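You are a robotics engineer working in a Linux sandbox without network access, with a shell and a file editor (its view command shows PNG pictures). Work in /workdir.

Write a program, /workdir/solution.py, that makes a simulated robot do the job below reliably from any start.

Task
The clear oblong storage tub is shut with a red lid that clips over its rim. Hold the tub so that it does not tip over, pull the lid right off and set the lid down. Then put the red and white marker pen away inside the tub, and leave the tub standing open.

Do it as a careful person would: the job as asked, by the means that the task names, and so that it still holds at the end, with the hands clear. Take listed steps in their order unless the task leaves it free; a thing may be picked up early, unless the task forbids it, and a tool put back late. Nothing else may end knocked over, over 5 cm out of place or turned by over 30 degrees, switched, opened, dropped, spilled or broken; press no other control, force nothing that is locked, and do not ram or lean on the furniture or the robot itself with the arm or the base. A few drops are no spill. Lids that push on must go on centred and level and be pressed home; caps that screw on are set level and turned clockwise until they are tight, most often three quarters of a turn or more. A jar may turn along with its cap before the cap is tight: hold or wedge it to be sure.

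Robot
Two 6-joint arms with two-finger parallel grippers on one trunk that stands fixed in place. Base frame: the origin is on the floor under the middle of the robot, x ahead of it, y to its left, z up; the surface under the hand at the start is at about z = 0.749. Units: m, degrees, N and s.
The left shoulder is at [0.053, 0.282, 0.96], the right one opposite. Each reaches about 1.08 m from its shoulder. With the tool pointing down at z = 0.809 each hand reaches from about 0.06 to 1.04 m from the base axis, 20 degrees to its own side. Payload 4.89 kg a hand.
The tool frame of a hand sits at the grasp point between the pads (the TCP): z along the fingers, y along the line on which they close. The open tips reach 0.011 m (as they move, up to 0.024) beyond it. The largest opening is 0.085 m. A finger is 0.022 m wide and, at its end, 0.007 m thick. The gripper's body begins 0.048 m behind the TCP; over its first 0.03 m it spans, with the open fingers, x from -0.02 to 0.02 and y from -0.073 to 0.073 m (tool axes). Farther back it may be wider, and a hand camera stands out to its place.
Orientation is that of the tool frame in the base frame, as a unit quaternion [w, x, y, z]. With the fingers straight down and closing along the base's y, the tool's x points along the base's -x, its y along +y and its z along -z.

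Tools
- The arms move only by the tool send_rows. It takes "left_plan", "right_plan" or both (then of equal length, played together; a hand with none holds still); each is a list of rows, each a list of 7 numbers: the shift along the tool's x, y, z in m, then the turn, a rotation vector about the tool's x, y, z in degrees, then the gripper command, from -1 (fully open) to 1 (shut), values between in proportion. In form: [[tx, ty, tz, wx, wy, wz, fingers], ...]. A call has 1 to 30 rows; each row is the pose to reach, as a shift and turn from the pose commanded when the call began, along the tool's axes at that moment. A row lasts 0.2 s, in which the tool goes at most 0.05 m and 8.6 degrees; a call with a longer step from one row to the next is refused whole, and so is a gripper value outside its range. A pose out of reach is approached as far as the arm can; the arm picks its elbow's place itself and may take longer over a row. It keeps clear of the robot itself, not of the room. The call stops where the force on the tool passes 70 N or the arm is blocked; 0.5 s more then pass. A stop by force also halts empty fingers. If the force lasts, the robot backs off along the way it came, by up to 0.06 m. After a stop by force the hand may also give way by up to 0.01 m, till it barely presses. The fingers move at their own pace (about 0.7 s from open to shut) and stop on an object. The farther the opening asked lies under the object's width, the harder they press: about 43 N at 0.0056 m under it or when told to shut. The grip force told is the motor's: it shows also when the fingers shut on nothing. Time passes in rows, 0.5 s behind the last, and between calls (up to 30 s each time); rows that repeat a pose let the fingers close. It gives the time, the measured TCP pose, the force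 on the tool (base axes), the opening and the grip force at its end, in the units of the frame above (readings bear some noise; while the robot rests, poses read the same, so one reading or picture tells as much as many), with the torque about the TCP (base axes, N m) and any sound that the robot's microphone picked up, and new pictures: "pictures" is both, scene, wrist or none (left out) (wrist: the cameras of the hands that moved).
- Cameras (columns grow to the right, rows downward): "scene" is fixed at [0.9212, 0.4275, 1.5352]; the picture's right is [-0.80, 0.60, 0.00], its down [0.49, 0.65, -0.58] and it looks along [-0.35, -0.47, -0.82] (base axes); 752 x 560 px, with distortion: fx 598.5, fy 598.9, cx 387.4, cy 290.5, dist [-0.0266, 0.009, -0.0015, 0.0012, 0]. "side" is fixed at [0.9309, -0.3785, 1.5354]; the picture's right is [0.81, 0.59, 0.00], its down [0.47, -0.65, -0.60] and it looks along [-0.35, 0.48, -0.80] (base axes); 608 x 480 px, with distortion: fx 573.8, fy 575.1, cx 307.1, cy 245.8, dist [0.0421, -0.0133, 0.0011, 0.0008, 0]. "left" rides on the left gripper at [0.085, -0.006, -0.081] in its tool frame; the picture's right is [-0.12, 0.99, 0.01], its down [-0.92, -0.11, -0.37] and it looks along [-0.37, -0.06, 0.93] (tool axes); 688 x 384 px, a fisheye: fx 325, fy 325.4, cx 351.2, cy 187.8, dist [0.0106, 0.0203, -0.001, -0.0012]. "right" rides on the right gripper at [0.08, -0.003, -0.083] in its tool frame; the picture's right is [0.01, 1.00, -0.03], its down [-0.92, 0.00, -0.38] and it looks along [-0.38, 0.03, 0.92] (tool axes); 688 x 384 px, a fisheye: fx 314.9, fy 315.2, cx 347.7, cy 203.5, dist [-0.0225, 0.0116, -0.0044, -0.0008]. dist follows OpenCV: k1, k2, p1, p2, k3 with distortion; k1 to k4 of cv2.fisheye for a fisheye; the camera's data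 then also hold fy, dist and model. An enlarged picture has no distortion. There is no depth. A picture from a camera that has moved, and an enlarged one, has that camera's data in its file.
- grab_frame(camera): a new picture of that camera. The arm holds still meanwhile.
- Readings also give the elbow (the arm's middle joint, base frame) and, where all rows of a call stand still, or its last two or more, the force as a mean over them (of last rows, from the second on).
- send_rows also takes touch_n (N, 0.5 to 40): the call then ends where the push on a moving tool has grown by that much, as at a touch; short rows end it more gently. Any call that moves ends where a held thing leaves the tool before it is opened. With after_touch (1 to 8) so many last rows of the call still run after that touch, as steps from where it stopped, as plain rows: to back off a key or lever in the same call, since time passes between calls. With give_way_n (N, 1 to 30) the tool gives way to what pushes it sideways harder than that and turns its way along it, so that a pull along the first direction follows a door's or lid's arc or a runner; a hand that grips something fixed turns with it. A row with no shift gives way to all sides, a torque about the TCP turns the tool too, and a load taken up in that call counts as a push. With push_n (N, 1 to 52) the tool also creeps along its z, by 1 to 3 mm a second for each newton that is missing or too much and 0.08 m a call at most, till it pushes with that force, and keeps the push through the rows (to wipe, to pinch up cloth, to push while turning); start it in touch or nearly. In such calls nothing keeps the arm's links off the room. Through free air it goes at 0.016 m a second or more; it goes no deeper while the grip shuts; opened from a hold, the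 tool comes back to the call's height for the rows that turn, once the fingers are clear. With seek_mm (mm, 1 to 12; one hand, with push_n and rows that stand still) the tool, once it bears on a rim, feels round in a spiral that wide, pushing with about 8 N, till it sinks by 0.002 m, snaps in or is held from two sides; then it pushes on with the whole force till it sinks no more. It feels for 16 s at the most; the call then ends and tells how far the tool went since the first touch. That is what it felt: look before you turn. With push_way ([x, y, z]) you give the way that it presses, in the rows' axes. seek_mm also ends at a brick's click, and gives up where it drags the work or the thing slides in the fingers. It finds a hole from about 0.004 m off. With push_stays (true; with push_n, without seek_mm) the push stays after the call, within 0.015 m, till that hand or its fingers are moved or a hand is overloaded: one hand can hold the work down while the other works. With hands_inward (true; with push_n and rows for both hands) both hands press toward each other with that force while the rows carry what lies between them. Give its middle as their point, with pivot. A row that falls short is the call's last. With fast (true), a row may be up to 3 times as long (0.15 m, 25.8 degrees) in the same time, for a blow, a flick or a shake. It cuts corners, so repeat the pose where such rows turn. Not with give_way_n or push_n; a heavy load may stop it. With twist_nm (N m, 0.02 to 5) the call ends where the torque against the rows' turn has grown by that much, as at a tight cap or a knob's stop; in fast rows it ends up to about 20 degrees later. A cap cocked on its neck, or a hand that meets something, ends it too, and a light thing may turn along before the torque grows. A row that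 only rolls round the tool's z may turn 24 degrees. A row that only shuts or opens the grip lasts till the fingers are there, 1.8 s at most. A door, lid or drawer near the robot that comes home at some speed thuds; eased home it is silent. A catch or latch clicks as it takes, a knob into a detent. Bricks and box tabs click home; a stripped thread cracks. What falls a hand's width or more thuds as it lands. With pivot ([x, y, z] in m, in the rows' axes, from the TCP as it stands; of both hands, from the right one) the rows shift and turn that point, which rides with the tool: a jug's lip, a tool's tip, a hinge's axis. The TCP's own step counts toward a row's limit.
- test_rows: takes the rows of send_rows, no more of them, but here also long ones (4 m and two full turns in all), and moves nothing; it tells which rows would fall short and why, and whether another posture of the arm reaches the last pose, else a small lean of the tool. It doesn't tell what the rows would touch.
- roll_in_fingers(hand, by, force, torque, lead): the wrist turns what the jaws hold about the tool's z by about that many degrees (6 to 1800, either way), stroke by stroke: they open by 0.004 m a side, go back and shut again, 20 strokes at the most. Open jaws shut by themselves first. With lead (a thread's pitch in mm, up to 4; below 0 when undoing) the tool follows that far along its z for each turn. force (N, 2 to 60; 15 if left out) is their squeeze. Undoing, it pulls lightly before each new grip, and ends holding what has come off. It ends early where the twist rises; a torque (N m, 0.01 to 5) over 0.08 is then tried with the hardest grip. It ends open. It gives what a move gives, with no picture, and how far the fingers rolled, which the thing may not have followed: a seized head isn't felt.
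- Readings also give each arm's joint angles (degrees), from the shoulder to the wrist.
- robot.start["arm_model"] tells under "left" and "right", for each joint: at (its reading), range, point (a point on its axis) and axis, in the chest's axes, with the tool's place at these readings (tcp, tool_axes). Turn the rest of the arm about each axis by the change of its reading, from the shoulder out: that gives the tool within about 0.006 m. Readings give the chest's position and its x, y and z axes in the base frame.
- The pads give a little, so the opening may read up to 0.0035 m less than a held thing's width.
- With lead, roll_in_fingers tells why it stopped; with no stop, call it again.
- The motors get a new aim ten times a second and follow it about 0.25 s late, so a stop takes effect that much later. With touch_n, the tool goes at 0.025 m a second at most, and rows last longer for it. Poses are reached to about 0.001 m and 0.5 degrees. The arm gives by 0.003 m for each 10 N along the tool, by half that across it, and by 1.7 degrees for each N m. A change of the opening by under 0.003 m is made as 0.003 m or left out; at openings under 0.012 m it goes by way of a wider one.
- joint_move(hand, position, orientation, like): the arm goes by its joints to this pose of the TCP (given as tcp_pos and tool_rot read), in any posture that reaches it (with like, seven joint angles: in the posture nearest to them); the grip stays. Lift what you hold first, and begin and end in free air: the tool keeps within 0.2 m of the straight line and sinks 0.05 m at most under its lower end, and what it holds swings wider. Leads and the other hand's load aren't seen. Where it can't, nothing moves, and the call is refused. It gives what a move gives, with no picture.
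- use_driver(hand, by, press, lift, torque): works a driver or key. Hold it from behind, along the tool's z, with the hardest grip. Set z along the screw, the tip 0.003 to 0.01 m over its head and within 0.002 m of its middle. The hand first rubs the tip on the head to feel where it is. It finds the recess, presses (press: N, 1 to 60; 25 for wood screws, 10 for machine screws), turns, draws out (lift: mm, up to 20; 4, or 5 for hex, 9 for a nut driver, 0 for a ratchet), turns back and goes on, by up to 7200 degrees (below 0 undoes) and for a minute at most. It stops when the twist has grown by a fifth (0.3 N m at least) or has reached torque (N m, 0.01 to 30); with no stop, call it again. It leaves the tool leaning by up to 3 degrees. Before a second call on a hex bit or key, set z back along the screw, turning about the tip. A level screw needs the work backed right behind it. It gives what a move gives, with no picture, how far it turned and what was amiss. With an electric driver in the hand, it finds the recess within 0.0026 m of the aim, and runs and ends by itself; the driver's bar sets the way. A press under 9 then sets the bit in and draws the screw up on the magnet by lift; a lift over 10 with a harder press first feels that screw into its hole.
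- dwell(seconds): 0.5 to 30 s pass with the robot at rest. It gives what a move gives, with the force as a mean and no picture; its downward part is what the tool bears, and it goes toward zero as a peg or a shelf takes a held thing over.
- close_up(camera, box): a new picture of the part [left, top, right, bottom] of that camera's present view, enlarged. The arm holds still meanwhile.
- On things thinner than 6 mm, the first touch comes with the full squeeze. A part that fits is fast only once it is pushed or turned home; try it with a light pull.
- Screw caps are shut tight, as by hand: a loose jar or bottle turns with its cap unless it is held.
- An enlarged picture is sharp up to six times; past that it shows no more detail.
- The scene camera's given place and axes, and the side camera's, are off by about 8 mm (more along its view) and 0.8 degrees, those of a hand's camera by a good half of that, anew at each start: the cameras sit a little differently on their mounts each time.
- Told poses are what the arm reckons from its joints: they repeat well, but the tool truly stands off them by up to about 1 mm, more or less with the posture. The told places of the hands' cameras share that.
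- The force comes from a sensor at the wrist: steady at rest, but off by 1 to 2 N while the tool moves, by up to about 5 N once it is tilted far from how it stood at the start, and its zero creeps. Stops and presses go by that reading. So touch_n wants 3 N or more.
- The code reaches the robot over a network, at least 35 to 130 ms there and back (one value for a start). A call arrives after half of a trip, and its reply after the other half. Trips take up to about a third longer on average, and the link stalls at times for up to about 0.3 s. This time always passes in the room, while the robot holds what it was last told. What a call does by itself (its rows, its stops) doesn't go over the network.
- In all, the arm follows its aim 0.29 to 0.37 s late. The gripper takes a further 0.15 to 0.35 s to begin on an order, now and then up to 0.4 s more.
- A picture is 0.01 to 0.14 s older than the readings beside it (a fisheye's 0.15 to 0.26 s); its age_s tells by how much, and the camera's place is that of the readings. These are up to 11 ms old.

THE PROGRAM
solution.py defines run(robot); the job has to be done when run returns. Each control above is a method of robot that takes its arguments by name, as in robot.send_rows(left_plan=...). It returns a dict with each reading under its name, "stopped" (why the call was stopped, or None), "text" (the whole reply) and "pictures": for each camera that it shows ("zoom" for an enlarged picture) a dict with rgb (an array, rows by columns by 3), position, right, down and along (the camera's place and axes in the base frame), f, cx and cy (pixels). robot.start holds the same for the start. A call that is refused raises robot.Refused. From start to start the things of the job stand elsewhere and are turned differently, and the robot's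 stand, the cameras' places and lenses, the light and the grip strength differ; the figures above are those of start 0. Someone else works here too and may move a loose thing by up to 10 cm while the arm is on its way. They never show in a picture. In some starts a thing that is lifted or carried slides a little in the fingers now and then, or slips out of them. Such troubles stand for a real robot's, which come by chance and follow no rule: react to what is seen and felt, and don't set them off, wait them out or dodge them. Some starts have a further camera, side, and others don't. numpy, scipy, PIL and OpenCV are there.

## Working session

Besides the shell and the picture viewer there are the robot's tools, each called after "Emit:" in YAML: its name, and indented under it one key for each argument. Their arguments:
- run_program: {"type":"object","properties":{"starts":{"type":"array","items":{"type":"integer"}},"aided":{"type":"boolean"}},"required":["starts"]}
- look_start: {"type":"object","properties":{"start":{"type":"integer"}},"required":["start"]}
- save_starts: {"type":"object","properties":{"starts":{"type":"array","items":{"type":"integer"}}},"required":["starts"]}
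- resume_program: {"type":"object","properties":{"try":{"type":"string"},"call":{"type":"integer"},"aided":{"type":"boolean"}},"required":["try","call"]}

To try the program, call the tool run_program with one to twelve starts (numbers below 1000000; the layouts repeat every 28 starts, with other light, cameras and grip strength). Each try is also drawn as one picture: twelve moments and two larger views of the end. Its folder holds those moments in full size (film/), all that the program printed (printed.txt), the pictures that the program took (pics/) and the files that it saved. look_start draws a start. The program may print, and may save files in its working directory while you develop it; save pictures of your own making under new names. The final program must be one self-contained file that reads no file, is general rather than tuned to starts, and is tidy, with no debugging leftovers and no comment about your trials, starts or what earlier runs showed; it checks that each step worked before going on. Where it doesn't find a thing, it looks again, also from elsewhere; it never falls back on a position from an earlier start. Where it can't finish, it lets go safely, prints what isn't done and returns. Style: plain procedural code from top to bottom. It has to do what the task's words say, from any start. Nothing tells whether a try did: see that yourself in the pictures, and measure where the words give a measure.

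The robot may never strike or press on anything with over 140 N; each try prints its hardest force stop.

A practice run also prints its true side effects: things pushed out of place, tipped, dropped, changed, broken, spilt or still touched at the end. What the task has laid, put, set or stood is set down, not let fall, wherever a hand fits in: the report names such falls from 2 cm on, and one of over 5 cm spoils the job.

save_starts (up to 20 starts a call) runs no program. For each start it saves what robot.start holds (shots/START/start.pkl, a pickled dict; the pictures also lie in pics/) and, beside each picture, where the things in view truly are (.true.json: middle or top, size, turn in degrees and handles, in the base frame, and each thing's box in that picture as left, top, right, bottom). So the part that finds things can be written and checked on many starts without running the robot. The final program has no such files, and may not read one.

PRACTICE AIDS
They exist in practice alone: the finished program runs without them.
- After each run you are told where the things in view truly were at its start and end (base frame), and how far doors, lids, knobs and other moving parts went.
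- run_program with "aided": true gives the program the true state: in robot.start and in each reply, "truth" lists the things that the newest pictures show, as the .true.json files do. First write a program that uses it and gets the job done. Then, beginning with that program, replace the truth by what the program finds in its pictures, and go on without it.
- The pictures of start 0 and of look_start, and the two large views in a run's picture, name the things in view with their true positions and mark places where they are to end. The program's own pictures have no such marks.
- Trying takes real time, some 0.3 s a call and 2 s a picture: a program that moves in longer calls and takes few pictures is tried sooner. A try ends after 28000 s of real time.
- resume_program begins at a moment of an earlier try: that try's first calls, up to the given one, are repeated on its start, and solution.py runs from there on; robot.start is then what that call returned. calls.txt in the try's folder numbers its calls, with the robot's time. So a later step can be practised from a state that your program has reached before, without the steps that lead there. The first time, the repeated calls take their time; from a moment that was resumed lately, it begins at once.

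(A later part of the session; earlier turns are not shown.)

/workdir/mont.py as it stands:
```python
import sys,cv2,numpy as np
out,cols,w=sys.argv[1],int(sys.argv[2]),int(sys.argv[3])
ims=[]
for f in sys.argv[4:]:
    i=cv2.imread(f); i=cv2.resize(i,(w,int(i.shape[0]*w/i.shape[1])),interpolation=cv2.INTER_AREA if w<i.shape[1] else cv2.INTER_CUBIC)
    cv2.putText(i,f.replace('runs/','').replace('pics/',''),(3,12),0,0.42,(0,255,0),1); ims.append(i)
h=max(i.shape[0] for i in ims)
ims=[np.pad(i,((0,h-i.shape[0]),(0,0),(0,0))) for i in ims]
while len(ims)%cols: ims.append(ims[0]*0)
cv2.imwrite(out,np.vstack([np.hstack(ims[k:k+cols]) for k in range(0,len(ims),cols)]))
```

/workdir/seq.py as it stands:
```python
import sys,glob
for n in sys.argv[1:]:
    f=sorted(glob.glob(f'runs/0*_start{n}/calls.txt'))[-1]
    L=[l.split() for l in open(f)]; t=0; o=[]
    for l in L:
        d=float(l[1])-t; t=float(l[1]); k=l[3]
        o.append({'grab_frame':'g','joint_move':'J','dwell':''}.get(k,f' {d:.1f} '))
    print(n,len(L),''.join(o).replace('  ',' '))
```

Emit:
run_program:
  starts: [204,205,206,207]

```text
start 204: the program ran to its end; ended at 170 s after 87 calls; force stops 0; side effects: none; picture: runs/079_start204/film.png
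truly, at the start (base frame, m): trimmings tub middle [0.849, 0.117, 0.79], turned -48.0 degrees; marker pen middle [0.729, -0.038, 0.769], turned -61.0 degrees; small spray bottle trigger middle [0.763, -0.276, 0.94], turned to -0.0 degrees (shut 0.0, open 20.0); small spray bottle middle [0.763, -0.306, 0.872], turned -89.0 degrees; box lid middle [0.902, -0.202, 0.85], turned -131.0 degrees; gift box middle [0.902, -0.202, 0.805], turned -131.0 degrees; hand vacuum power button middle [0.588, -0.542, 0.912], slid to -0.0 (shut 0.0, open 0.002); hand vacuum middle [0.607, -0.464, 0.835], turned -103.0 degrees; kitchen scale tare button middle [0.808, -0.46, 0.779], slid to -0.0 (shut 0.0, open 0.002); lid middle [0.849, 0.117, 0.819], turned -48.0 degrees
truly, at the end (base frame, m): trimmings tub middle [0.849, 0.117, 0.79], turned -49.0 degrees; marker pen middle [0.847, 0.117, 0.773], turned -49.0 degrees
truly, parts that move: small spray bottle trigger turns from 0 (shut) to 20 (open) degrees: -0 at the start, -0 to -0 on the way, -0 at the end; hand vacuum power button slides from 0 (shut) to 2 (open) mm: -0 at the start, -0 to -0 on the way, -0 at the end; kitchen scale tare button slides from 0 (shut) to 2 (open) mm: -0 at the start, -0 to -0 on the way, -0 at the end; glue gun trigger slides from 0 (shut) to 11 (open) mm: -0 at the start, -0 to -0 on the way, -0 at the end
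The lid lies on the table, and the pen is inside the open tub.

start 205: the program ran to its end; ended at 197 s after 102 calls; force stops 0; side effects: none; picture: runs/079_start205/film.png
truly, at the start (base frame, m): trimmings tub middle [0.572, 0.601, 0.771], turned -3.0 degrees; marker pen middle [0.584, 0.317, 0.75], turned -7.0 degrees; lid middle [0.572, 0.601, 0.8], turned -3.0 degrees; hand vacuum power button middle [0.729, -0.086, 0.893], slid to -0.0 (shut 0.0, open 0.002); hand vacuum middle [0.709, -0.009, 0.817], turned -76.0 degrees; small spray bottle trigger middle [0.73, 0.269, 0.921], turned to -0.0 degrees (shut 0.0, open 20.0); gold sequin jar cap middle [0.848, 0.56, 0.814], turned -141.0 degrees; ball of twine middle [0.661, 0.83, 0.777], turned -49.0 degrees; small spray bottle middle [0.755, 0.252, 0.853], turned -33.0 degrees; gold sequin jar middle [0.848, 0.56, 0.779], turned -141.0 degrees; box lid middle [0.827, 0.355, 0.832], turned -129.0 degrees
truly, at the end (base frame, m): trimmings tub middle [0.572, 0.601, 0.771], turned -3.0 degrees; marker pen middle [0.573, 0.599, 0.754], turned -3.0 degrees
truly, parts that move: hand vacuum power button slides from 0 (shut) to 2 (open) mm: -0 at the start, -0 to -0 on the way, -0 at the end; small spray bottle trigger turns from 0 (shut) to 20 (open) degrees: -0 at the start, -0 to -0 on the way, -0 at the end; kitchen scale tare button slides from 0 (shut) to 2 (open) mm: -0 at the start, -0 to -0 on the way, -0 at the end; ink pad lid turns from 0 (shut) to 178 (open) degrees: -0 at the start, -0 to -0 on the way, -0 at the end
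The lid lies on the table, and the pen is inside the open tub.

start 206: the program ran to its end; ended at 233 s after 122 calls; force stops 0; side effects: none; picture: runs/079_start206/film.png
truly, at the start (base frame, m): trimmings tub middle [0.868, 0.0, 0.786], turned -50.0 degrees; marker pen middle [0.663, -0.193, 0.765], turned 20.0 degrees; small spray bottle trigger middle [0.729, -0.354, 0.936], turned to -0.0 degrees (shut 0.0, open 20.0); small spray bottle middle [0.757, -0.366, 0.868], turned -22.0 degrees; hand vacuum power button middle [0.487, -0.6, 0.908], slid to -0.0 (shut 0.0, open 0.002); box lid middle [0.856, -0.269, 0.854], turned -142.0 degrees; hand vacuum middle [0.559, -0.564, 0.831], turned -153.0 degrees; gift box middle [0.856, -0.269, 0.805], turned -142.0 degrees; kitchen scale tare button middle [0.733, -0.574, 0.775], slid to -0.0 (shut 0.0, open 0.002)
truly, at the end (base frame, m): trimmings tub middle [0.869, 0.0, 0.786], turned -50.0 degrees; marker pen middle [0.868, -0.003, 0.769], turned -50.0 degrees
truly, parts that move: small spray bottle trigger turns from 0 (shut) to 20 (open) degrees: -0 at the start, -0 to -0 on the way, -0 at the end; hand vacuum power button slides from 0 (shut) to 2 (open) mm: -0 at the start, -0 to -0 on the way, -0 at the end; kitchen scale tare button slides from 0 (shut) to 2 (open) mm: -0 at the start, -0 to -0 on the way, -0 at the end; ink pad lid turns from 0 (shut) to 178 (open) degrees: -0 at the start, -0 to -0 on the way, -0 at the end; top pedestal drawer slides from 0 (shut) to 455 (open) mm: 0 at the start, 0 to 0 on the way, 0 at the end; glue gun trigger slides from 0 (shut) to 11 (open) mm: -0 at the start, -0 to -0 on the way, -0 at the end
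The lid lies on the table, and the pen is inside the open tub.

start 207: the program ran to its end; ended at 170 s after 87 calls; force stops 0; side effects: none; picture: runs/079_start207/film.png
truly, at the start (base frame, m): trimmings tub middle [0.828, 0.121, 0.788], turned -60.0 degrees; marker pen middle [0.584, -0.1, 0.766], turned 72.0 degrees; small spray bottle trigger middle [0.745, -0.229, 0.938], turned to -0.0 degrees (shut 0.0, open 20.0); small spray bottle middle [0.756, -0.258, 0.87], turned -69.0 degrees; hand vacuum power button middle [0.491, -0.521, 0.909], slid to -0.0 (shut 0.0, open 0.002); box lid middle [0.874, -0.187, 0.855], turned -149.0 degrees; lid middle [0.828, 0.121, 0.817], turned -60.0 degrees; hand vacuum middle [0.558, -0.477, 0.833], turned -147.0 degrees
truly, at the end (base frame, m): trimmings tub middle [0.83, 0.122, 0.788], turned -59.0 degrees; marker pen middle [0.835, 0.127, 0.77], turned 121.0 degrees; hand vacuum power button middle [0.491, -0.521, 0.909], slid to -0.0 (shut 0.0, open 0.002)
truly, parts that move: small spray bottle trigger turns from 0 (shut) to 20 (open) degrees: -0 at the start, -0 to -0 on the way, -0 at the end; hand vacuum power button slides from 0 (shut) to 2 (open) mm: -0 at the start, -0 to -0 on the way, -0 at the end; top pedestal drawer slides from 0 (shut) to 455 (open) mm: 0 at the start, 0 to 0 on the way, 0 at the end; ink pad lid turns from 0 (shut) to 178 (open) degrees: -0 at the start, -0 to -0 on the way, -0 at the end
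The lid lies on the table, and the pen is inside the open tub.
```

```bash
cd /workdir && python seq.py $(seq 192 207); python mont.py m0.png 4 400 $(for n in $(seq 192 207); do ls runs/07[89]_start$n/film/11_*; done)
```

```text
192 103 ggJJgJgJgJ 5.1 g 3.5 g 4.5 g 2.4 Jg 2.4 J 2.2 4.4 2.8 1.3 1.7 5.3 g 8.8 2.9 4.3 2.1 3.1 2.1 1.9 JgJ 1.6 1.7 3.1 2.1 JgJgJgJ 2.5 g 2.7 2.1 JgJgJgJ 2.7 g 3.6 g 1.7 6.8 3.5 g 4.3 4.7 1.3 1.5 2.7 2.2 JgJgJgJg
193 104 ggJJgJgJgJ 5.1 g 3.7 g 4.4 g 2.6 Jg 3.2 J 2.3 4.4 2.8 1.3 1.8 5.3 g 7.8 1.5 4.3 2.1 3.4 2.1 2.1 JgJ 2.3 1.8 3.1 2.2 JgJgJgJ 2.5 g 2.8 2.2 JgJgJgJ 2.6 g 3.6 g 1.9 6.8 1.1 g 4.2 4.5 1.3 1.8 2.7 2.2 JgJgJgJgg
194 99 ggJJgJgJgJ 5.1 g 4.1 g 4.5 g 2.1 JgJ 2.3 4.4 3.2 1.3 1.7 5.4 g 6.7 4.1 2.1 3.3 2.1 2.1 JgJ 2.0 3.1 2.1 JgJgJgJ 2.8 g 3.0 2.1 JgJgJgJ 2.3 g 3.5 g 1.9 5.6 g 4.6 4.5 1.3 1.7 2.3 2.4 JgJgJgJg
195 90 ggJJgJgJgJ 5.2 g 3.7 g 3.7 g 2.0 Jg 4.4 J 2.4 4.4 2.5 1.4 2.0 5.3 gggg 5.9 4.5 2.1 3.4 2.2 2.2 JgJ 3.8 1.8 2.6 2.1 JgJgJgJ 3.4 g 3.7 g 2.0 6.9 2.2 g 4.3 4.7 1.4 1.5 2.8 2.4 JgJgJgJg
196 105 gggJJgJgJgJ 5.1 g 3.8 g 4.5 g 2.1 JgJ 2.3 4.3 3.3 1.3 1.7 5.3 gggg 7.7 1.5 4.4 2.1 3.1 2.2 2.3 JgJ 1.7 3.2 2.2 JgJgJgJ 3.1 g 3.3 2.4 JgJgJgJ 2.7 g 3.6 g 1.8 6.8 3.6 g 4.8 4.9 1.4 1.7 2.7 2.1 JgJgJgJg
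197 88 ggJJgJgJgJ 5.2 g 4.1 g 4.5 g 2.2 Jg 2.6 J 2.4 4.4 3.2 1.4 1.7 5.4 g 8.9 3.3 4.3 2.2 3.3 2.2 2.1 JgJ 2.0 1.8 3.2 2.1 JgJgJgJ 2.6 g 3.6 g 2.0 6.8 3.3 g 4.2 4.6 1.4 1.7 2.8 2.3 JgJgJgJg
198 87 ggJJgJgJgJ 5.2 g 3.9 g 4.3 g 2.5 JgJ 2.3 4.3 3.5 1.3 1.9 5.3 gg 8.3 1.9 4.2 2.1 3.3 2.1 1.9 JgJ 1.8 3.1 2.1 JgJgJgJ 2.5 g 3.6 g 1.9 6.8 1.7 g 4.2 4.5 1.3 1.5 2.8 2.1 JgJgJgJg
199 103 ggJJgJgJgJ 5.1 g 3.6 g 4.3 g 2.7 JgJ 2.4 4.4 3.5 1.3 2.0 5.4 gggg 5.6 4.4 2.1 3.2 2.2 2.0 JgJ 1.8 3.2 2.1 JgJgJgJ 2.6 g 2.8 2.2 JgJgJgJ 2.8 g 3.6 g 1.9 7.0 6.0 g 4.4 4.7 1.3 1.6 2.8 2.2 JgJgJgJg
200 104 ggJJgJgJgJ 5.2 g 4.0 g 4.4 g 2.0 Jg 2.5 J 2.4 4.4 3.1 1.3 2.0 5.4 g 8.2 1.5 4.4 2.1 3.4 2.2 2.1 JgJ 1.6 1.8 3.2 2.2 JgJgJgJ 2.5 g 2.8 2.3 JgJgJgJ 2.6 g 3.6 g 2.0 6.9 1.7 g 4.2 4.7 1.4 1.8 2.8 1.9 JgJgJgJgg
201 91 ggJJgJgJgJ 5.1 g 3.8 g 4.6 g 2.2 JgJ 2.4 4.2 3.0 1.3 1.7 5.3 gg 5.9 3.1 3.2 1.7 2.1 JgJ 1.8 3.1 2.1 JgJgJgJgJgJ 2.6 g 3.6 g 2.2 6.7 1.9 g 4.4 4.5 1.3 1.7 2.7 2.1 JgJgJgJg
202 88 ggJJgJgJgJ 5.3 g 4.0 g 4.6 g 2.3 Jg 2.4 J 2.4 4.3 3.2 1.4 1.8 5.4 g 8.4 3.2 4.0 2.2 3.1 2.2 2.0 JgJ 1.6 2.0 3.1 2.2 JgJgJgJ 2.8 g 3.6 g 2.0 6.8 4.4 g 4.2 4.6 1.4 1.8 3.0 2.4 JgJgJgJg
203 103 ggJJgJgJgJ 5.2 g 3.9 g 4.3 g 2.6 Jg 3.6 J 2.3 4.3 3.0 1.4 1.9 5.4 g 8.0 1.2 4.3 2.1 3.2 2.2 1.9 JgJ 2.8 2.0 3.1 2.2 JgJgJgJ 2.6 g 2.8 2.1 JgJgJgJ 2.6 g 3.6 g 1.8 6.8 1.0 g 4.2 4.5 1.3 1.8 2.7 2.2 JgJgJgJg
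204 87 ggJJgJgJgJ 5.1 g 3.8 g 4.5 g 1.9 Jg 2.8 J 2.2 4.3 2.7 1.4 1.6 5.3 g 7.7 1.5 4.2 2.0 3.1 2.1 2.4 JgJ 2.0 1.7 3.0 2.1 JgJgJgJ 2.4 g 3.5 g 1.7 6.1 g 4.2 4.6 1.3 1.5 2.8 1.9 JgJgJgJg
205 102 ggJJgJgJgJ 5.1 g 4.3 g 4.5 g 2.3 Jg 4.0 J 2.3 4.4 3.5 1.3 1.7 5.3 g 7.7 3.9 4.3 2.1 3.3 2.1 1.9 JgJ 3.1 1.7 3.1 2.1 JgJgJgJ 2.5 g 2.7 1.9 JgJgJgJ 2.5 g 3.6 g 2.0 6.3 g 4.1 4.6 1.3 1.5 2.9 2.1 JgJgJgJg
206 122 ggJJgJgJgJ 5.1 g 3.7 g 4.5 g 2.1 Jg 3.5 J 2.3 4.4 3.6 1.3 1.8 5.3 g 8.6 2.1 4.0 2.2 3.3 2.1 2.1 JgJ 2.7 2.0 3.3 2.1 JgJgJgJ 2.3 g 2.8 2.3 JgJgJgJ 2.6 g 3.6 g 2.0 2.6 2.6 2.3 JgJgJgJ 2.7 g 3.6 g 1.8 6.7 1.9 g 4.2 4.1 1.4 1.7 2.7 2.1 JgJgJgJg
207 87 ggJJgJgJgJ 5.2 g 3.7 g 4.6 g 2.2 JgJ 2.3 4.4 2.7 1.4 1.7 5.4 g 9.3 3.1 4.3 2.2 3.3 2.2 2.1 JgJ 1.7 3.1 2.2 JgJgJgJ 2.6 g 3.6 g 2.0 6.8 3.6 g 4.1 4.4 1.3 1.8 2.7 2.2 JgJgJgJgg
```

View /workdir/m0.png

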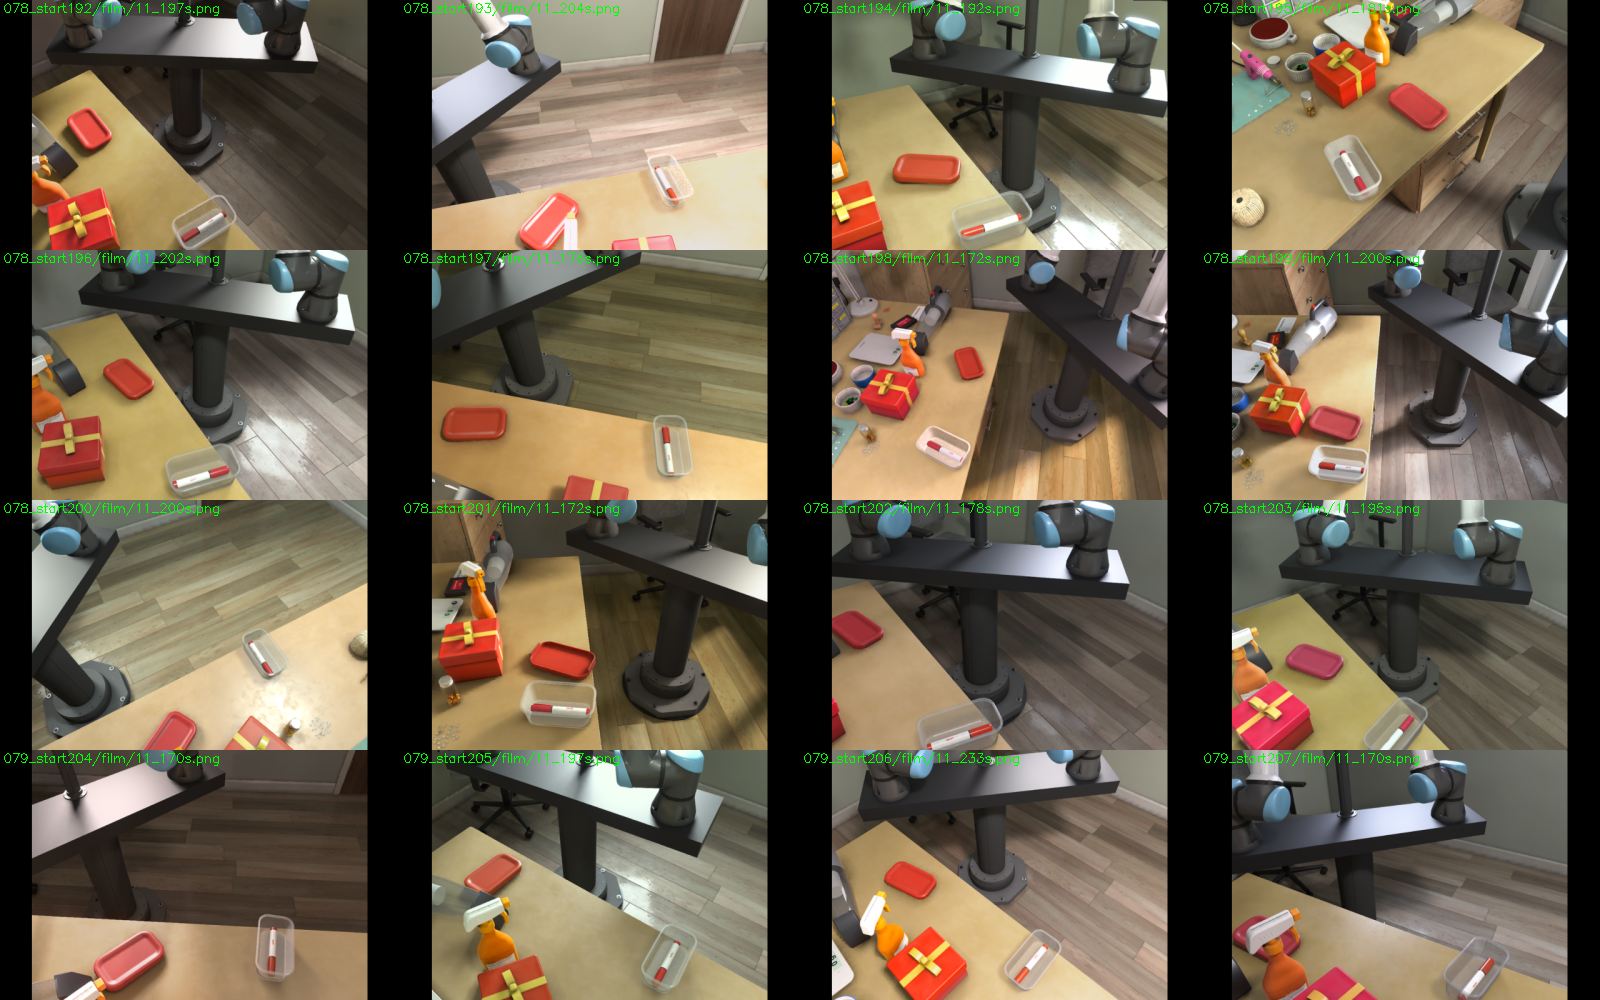

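View /workdir/runs/078_start201/film.png

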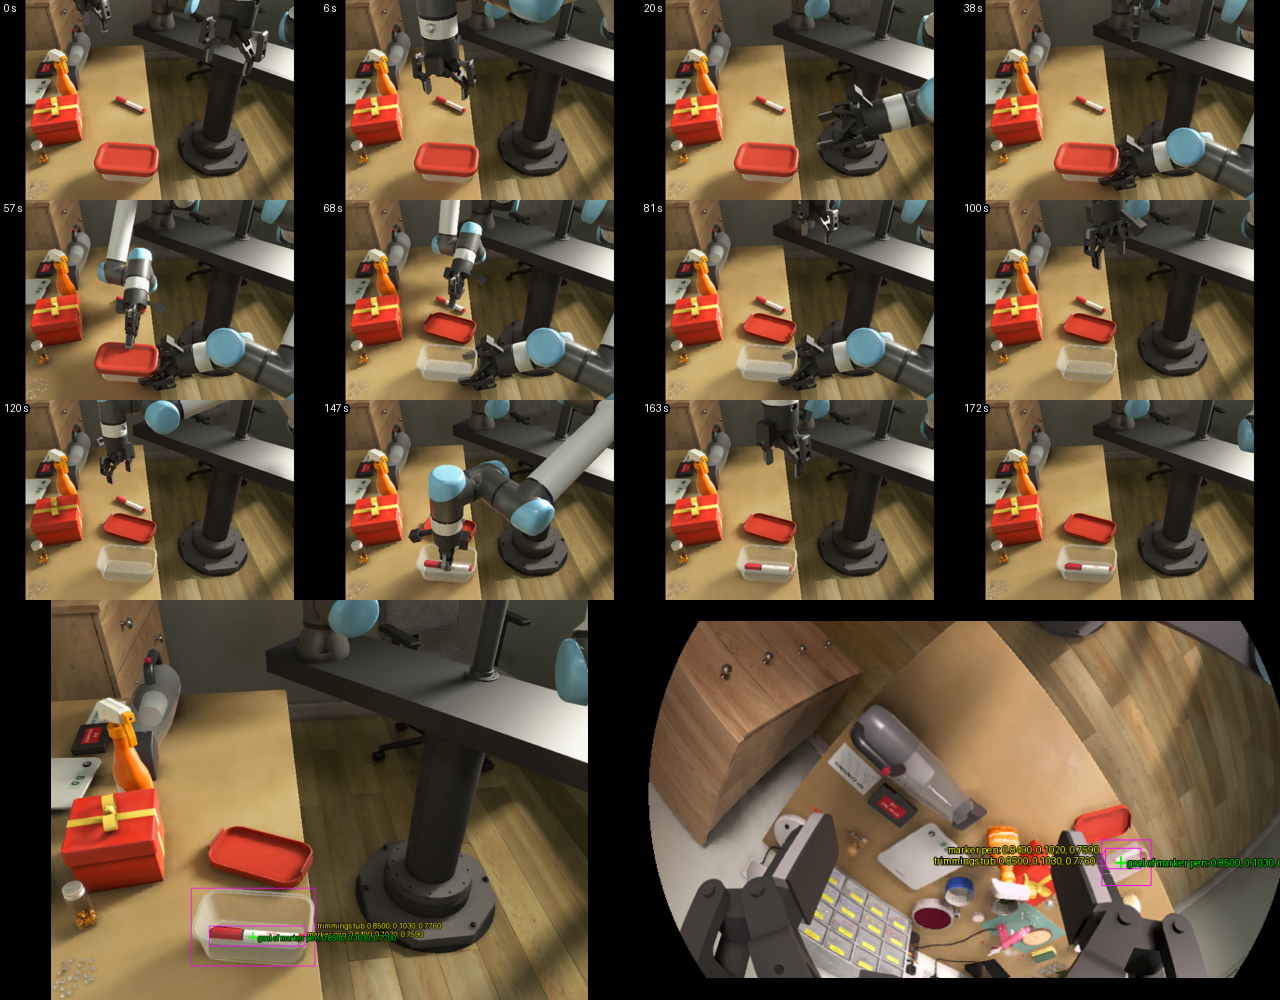

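```bash
cd /workdir && cmp solution.py v7.py && echo "solution.py is the tested v7"; ls runs/078_start201; cat runs/078_start201/printed.txt; sed -n 30,42p runs/078_start201/calls.txt; for d in runs/077_start182 runs/077_start183 runs/079_start206; do echo $d; ls $d/pics | grep png | tr '\n' ' '; echo; done; grep -nE "truth|pickle|imwrite|[^_]open\(|print\(" solution.py
```

```text
solution.py is the tested v7
calls.txt
film
film.png
pics
printed.txt
solution.py
The lid lies on the table, and the pen is inside the open tub.
30 53.6 s send_rows
31 54.9 s send_rows
32 56.6 s send_rows
33 61.9 s send_rows
34 61.9 s grab_frame
35 62.3 s grab_frame
36 68.2 s send_rows
37 71.3 s send_rows
38 74.5 s send_rows
39 76.2 s send_rows
40 78.3 s send_rows
41 81.0 s joint_move
42 82.1 s dwell
runs/077_start182
000_left.png 000_right.png 000_scene.png 000_side.png 001_scene.png 002_scene.png 008_left.png 012_left.png 015_left.png 021_left.png 023_left.png 026_left.png 031_right.png 045_scene.png 046_side.png 059_right.png 070_left.png 074_left.png 077_left.png 082_left.png 088_left.png 092_left.png 095_left.png 100_left.png 102_left.png 111_left.png 114_left.png 118_left.png 122_left.png 125_left.png 130_left.png 140_left.png 144_left.png 147_left.png 150_scene.png 
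runs/077_start183
000_left.png 000_right.png 000_scene.png 000_side.png 001_scene.png 002_scene.png 008_left.png 012_left.png 015_left.png 021_left.png 023_left.png 026_left.png 031_right.png 045_scene.png 058_right.png 069_left.png 073_left.png 076_left.png 081_left.png 084_left.png 093_left.png 096_left.png 099_left.png 104_left.png 107_left.png 110_left.png 121_left.png 124_left.png 128_left.png 131_scene.png 132_side.png 
runs/079_start206
000_left.png 000_right.png 000_scene.png 000_side.png 001_scene.png 002_scene.png 008_left.png 011_left.png 015_left.png 021_left.png 023_left.png 026_left.png 031_right.png 045_scene.png 059_right.png 070_left.png 074_left.png 077_left.png 082_left.png 088_left.png 092_left.png 095_left.png 100_left.png 102_left.png 111_left.png 114_left.png 117_left.png 122_left.png 124_left.png 129_left.png 139_left.png 143_left.png 146_left.png 149_scene.png 
559:def footprint(pose, half):
567:        rim = footprint(pose @ in_hand, half)
791:    edge, pen = job.table.edge, footprint(job.pen, PEN_HALF)
803:        return min(arm_room, charted(job, job.table.from_any, footprint(tub, LID_HALF)).min(), from_pen - 0.01)
872:    edge, pen = job.table.edge, footprint(job.pen, PEN_HALF)
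880:        rim = footprint(lid, LID_HALF)
1051:    from_core = from_block(job.lid, np.subtract(LID_HALF, LID_CORNER), LID_HEIGHT, footprint(job.pen, PEN_HALF))
1107:        rim = footprint(job.lid, LID_HALF)
1199:        rim = footprint(pen, PEN_HALF)
1355:            print(f"Stopped, because {trouble}. Not done: {', '.join(name for _, name in steps[done:])}.")
1360:    print("The lid lies on the table, and the pen is inside the open tub.")
```

```bash
cd /workdir && python mont.py m1.png 3 520 runs/077_start182/pics/{102,114,144}_left.png runs/077_start183/pics/{084,096,124}_left.png runs/079_start206/pics/{102,114,143}_left.png
```

```text
(no output)
```

View /workdir/m1.png

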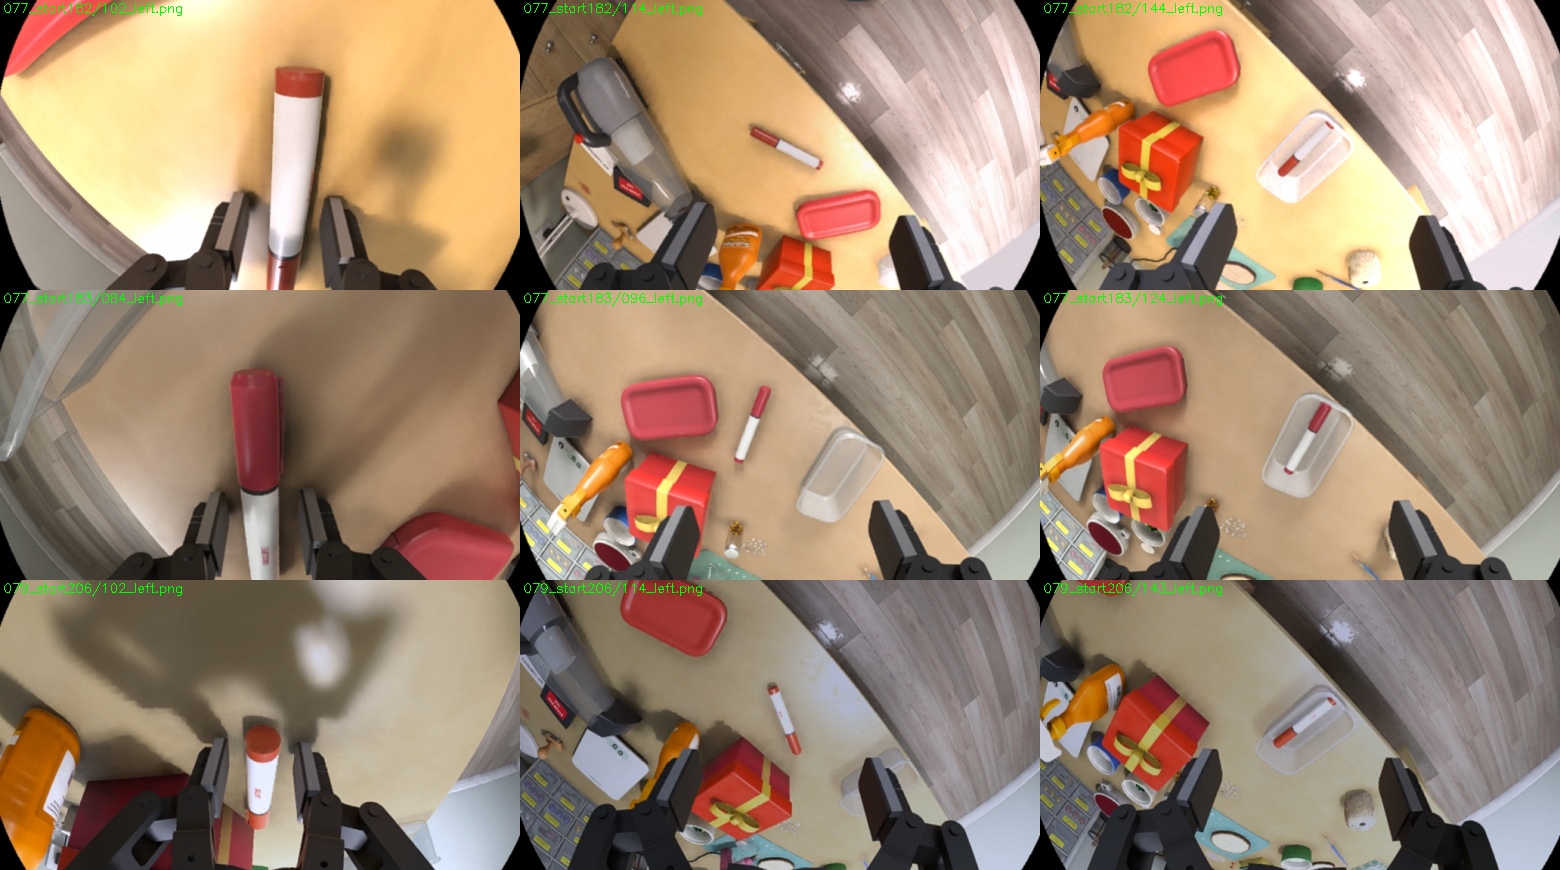

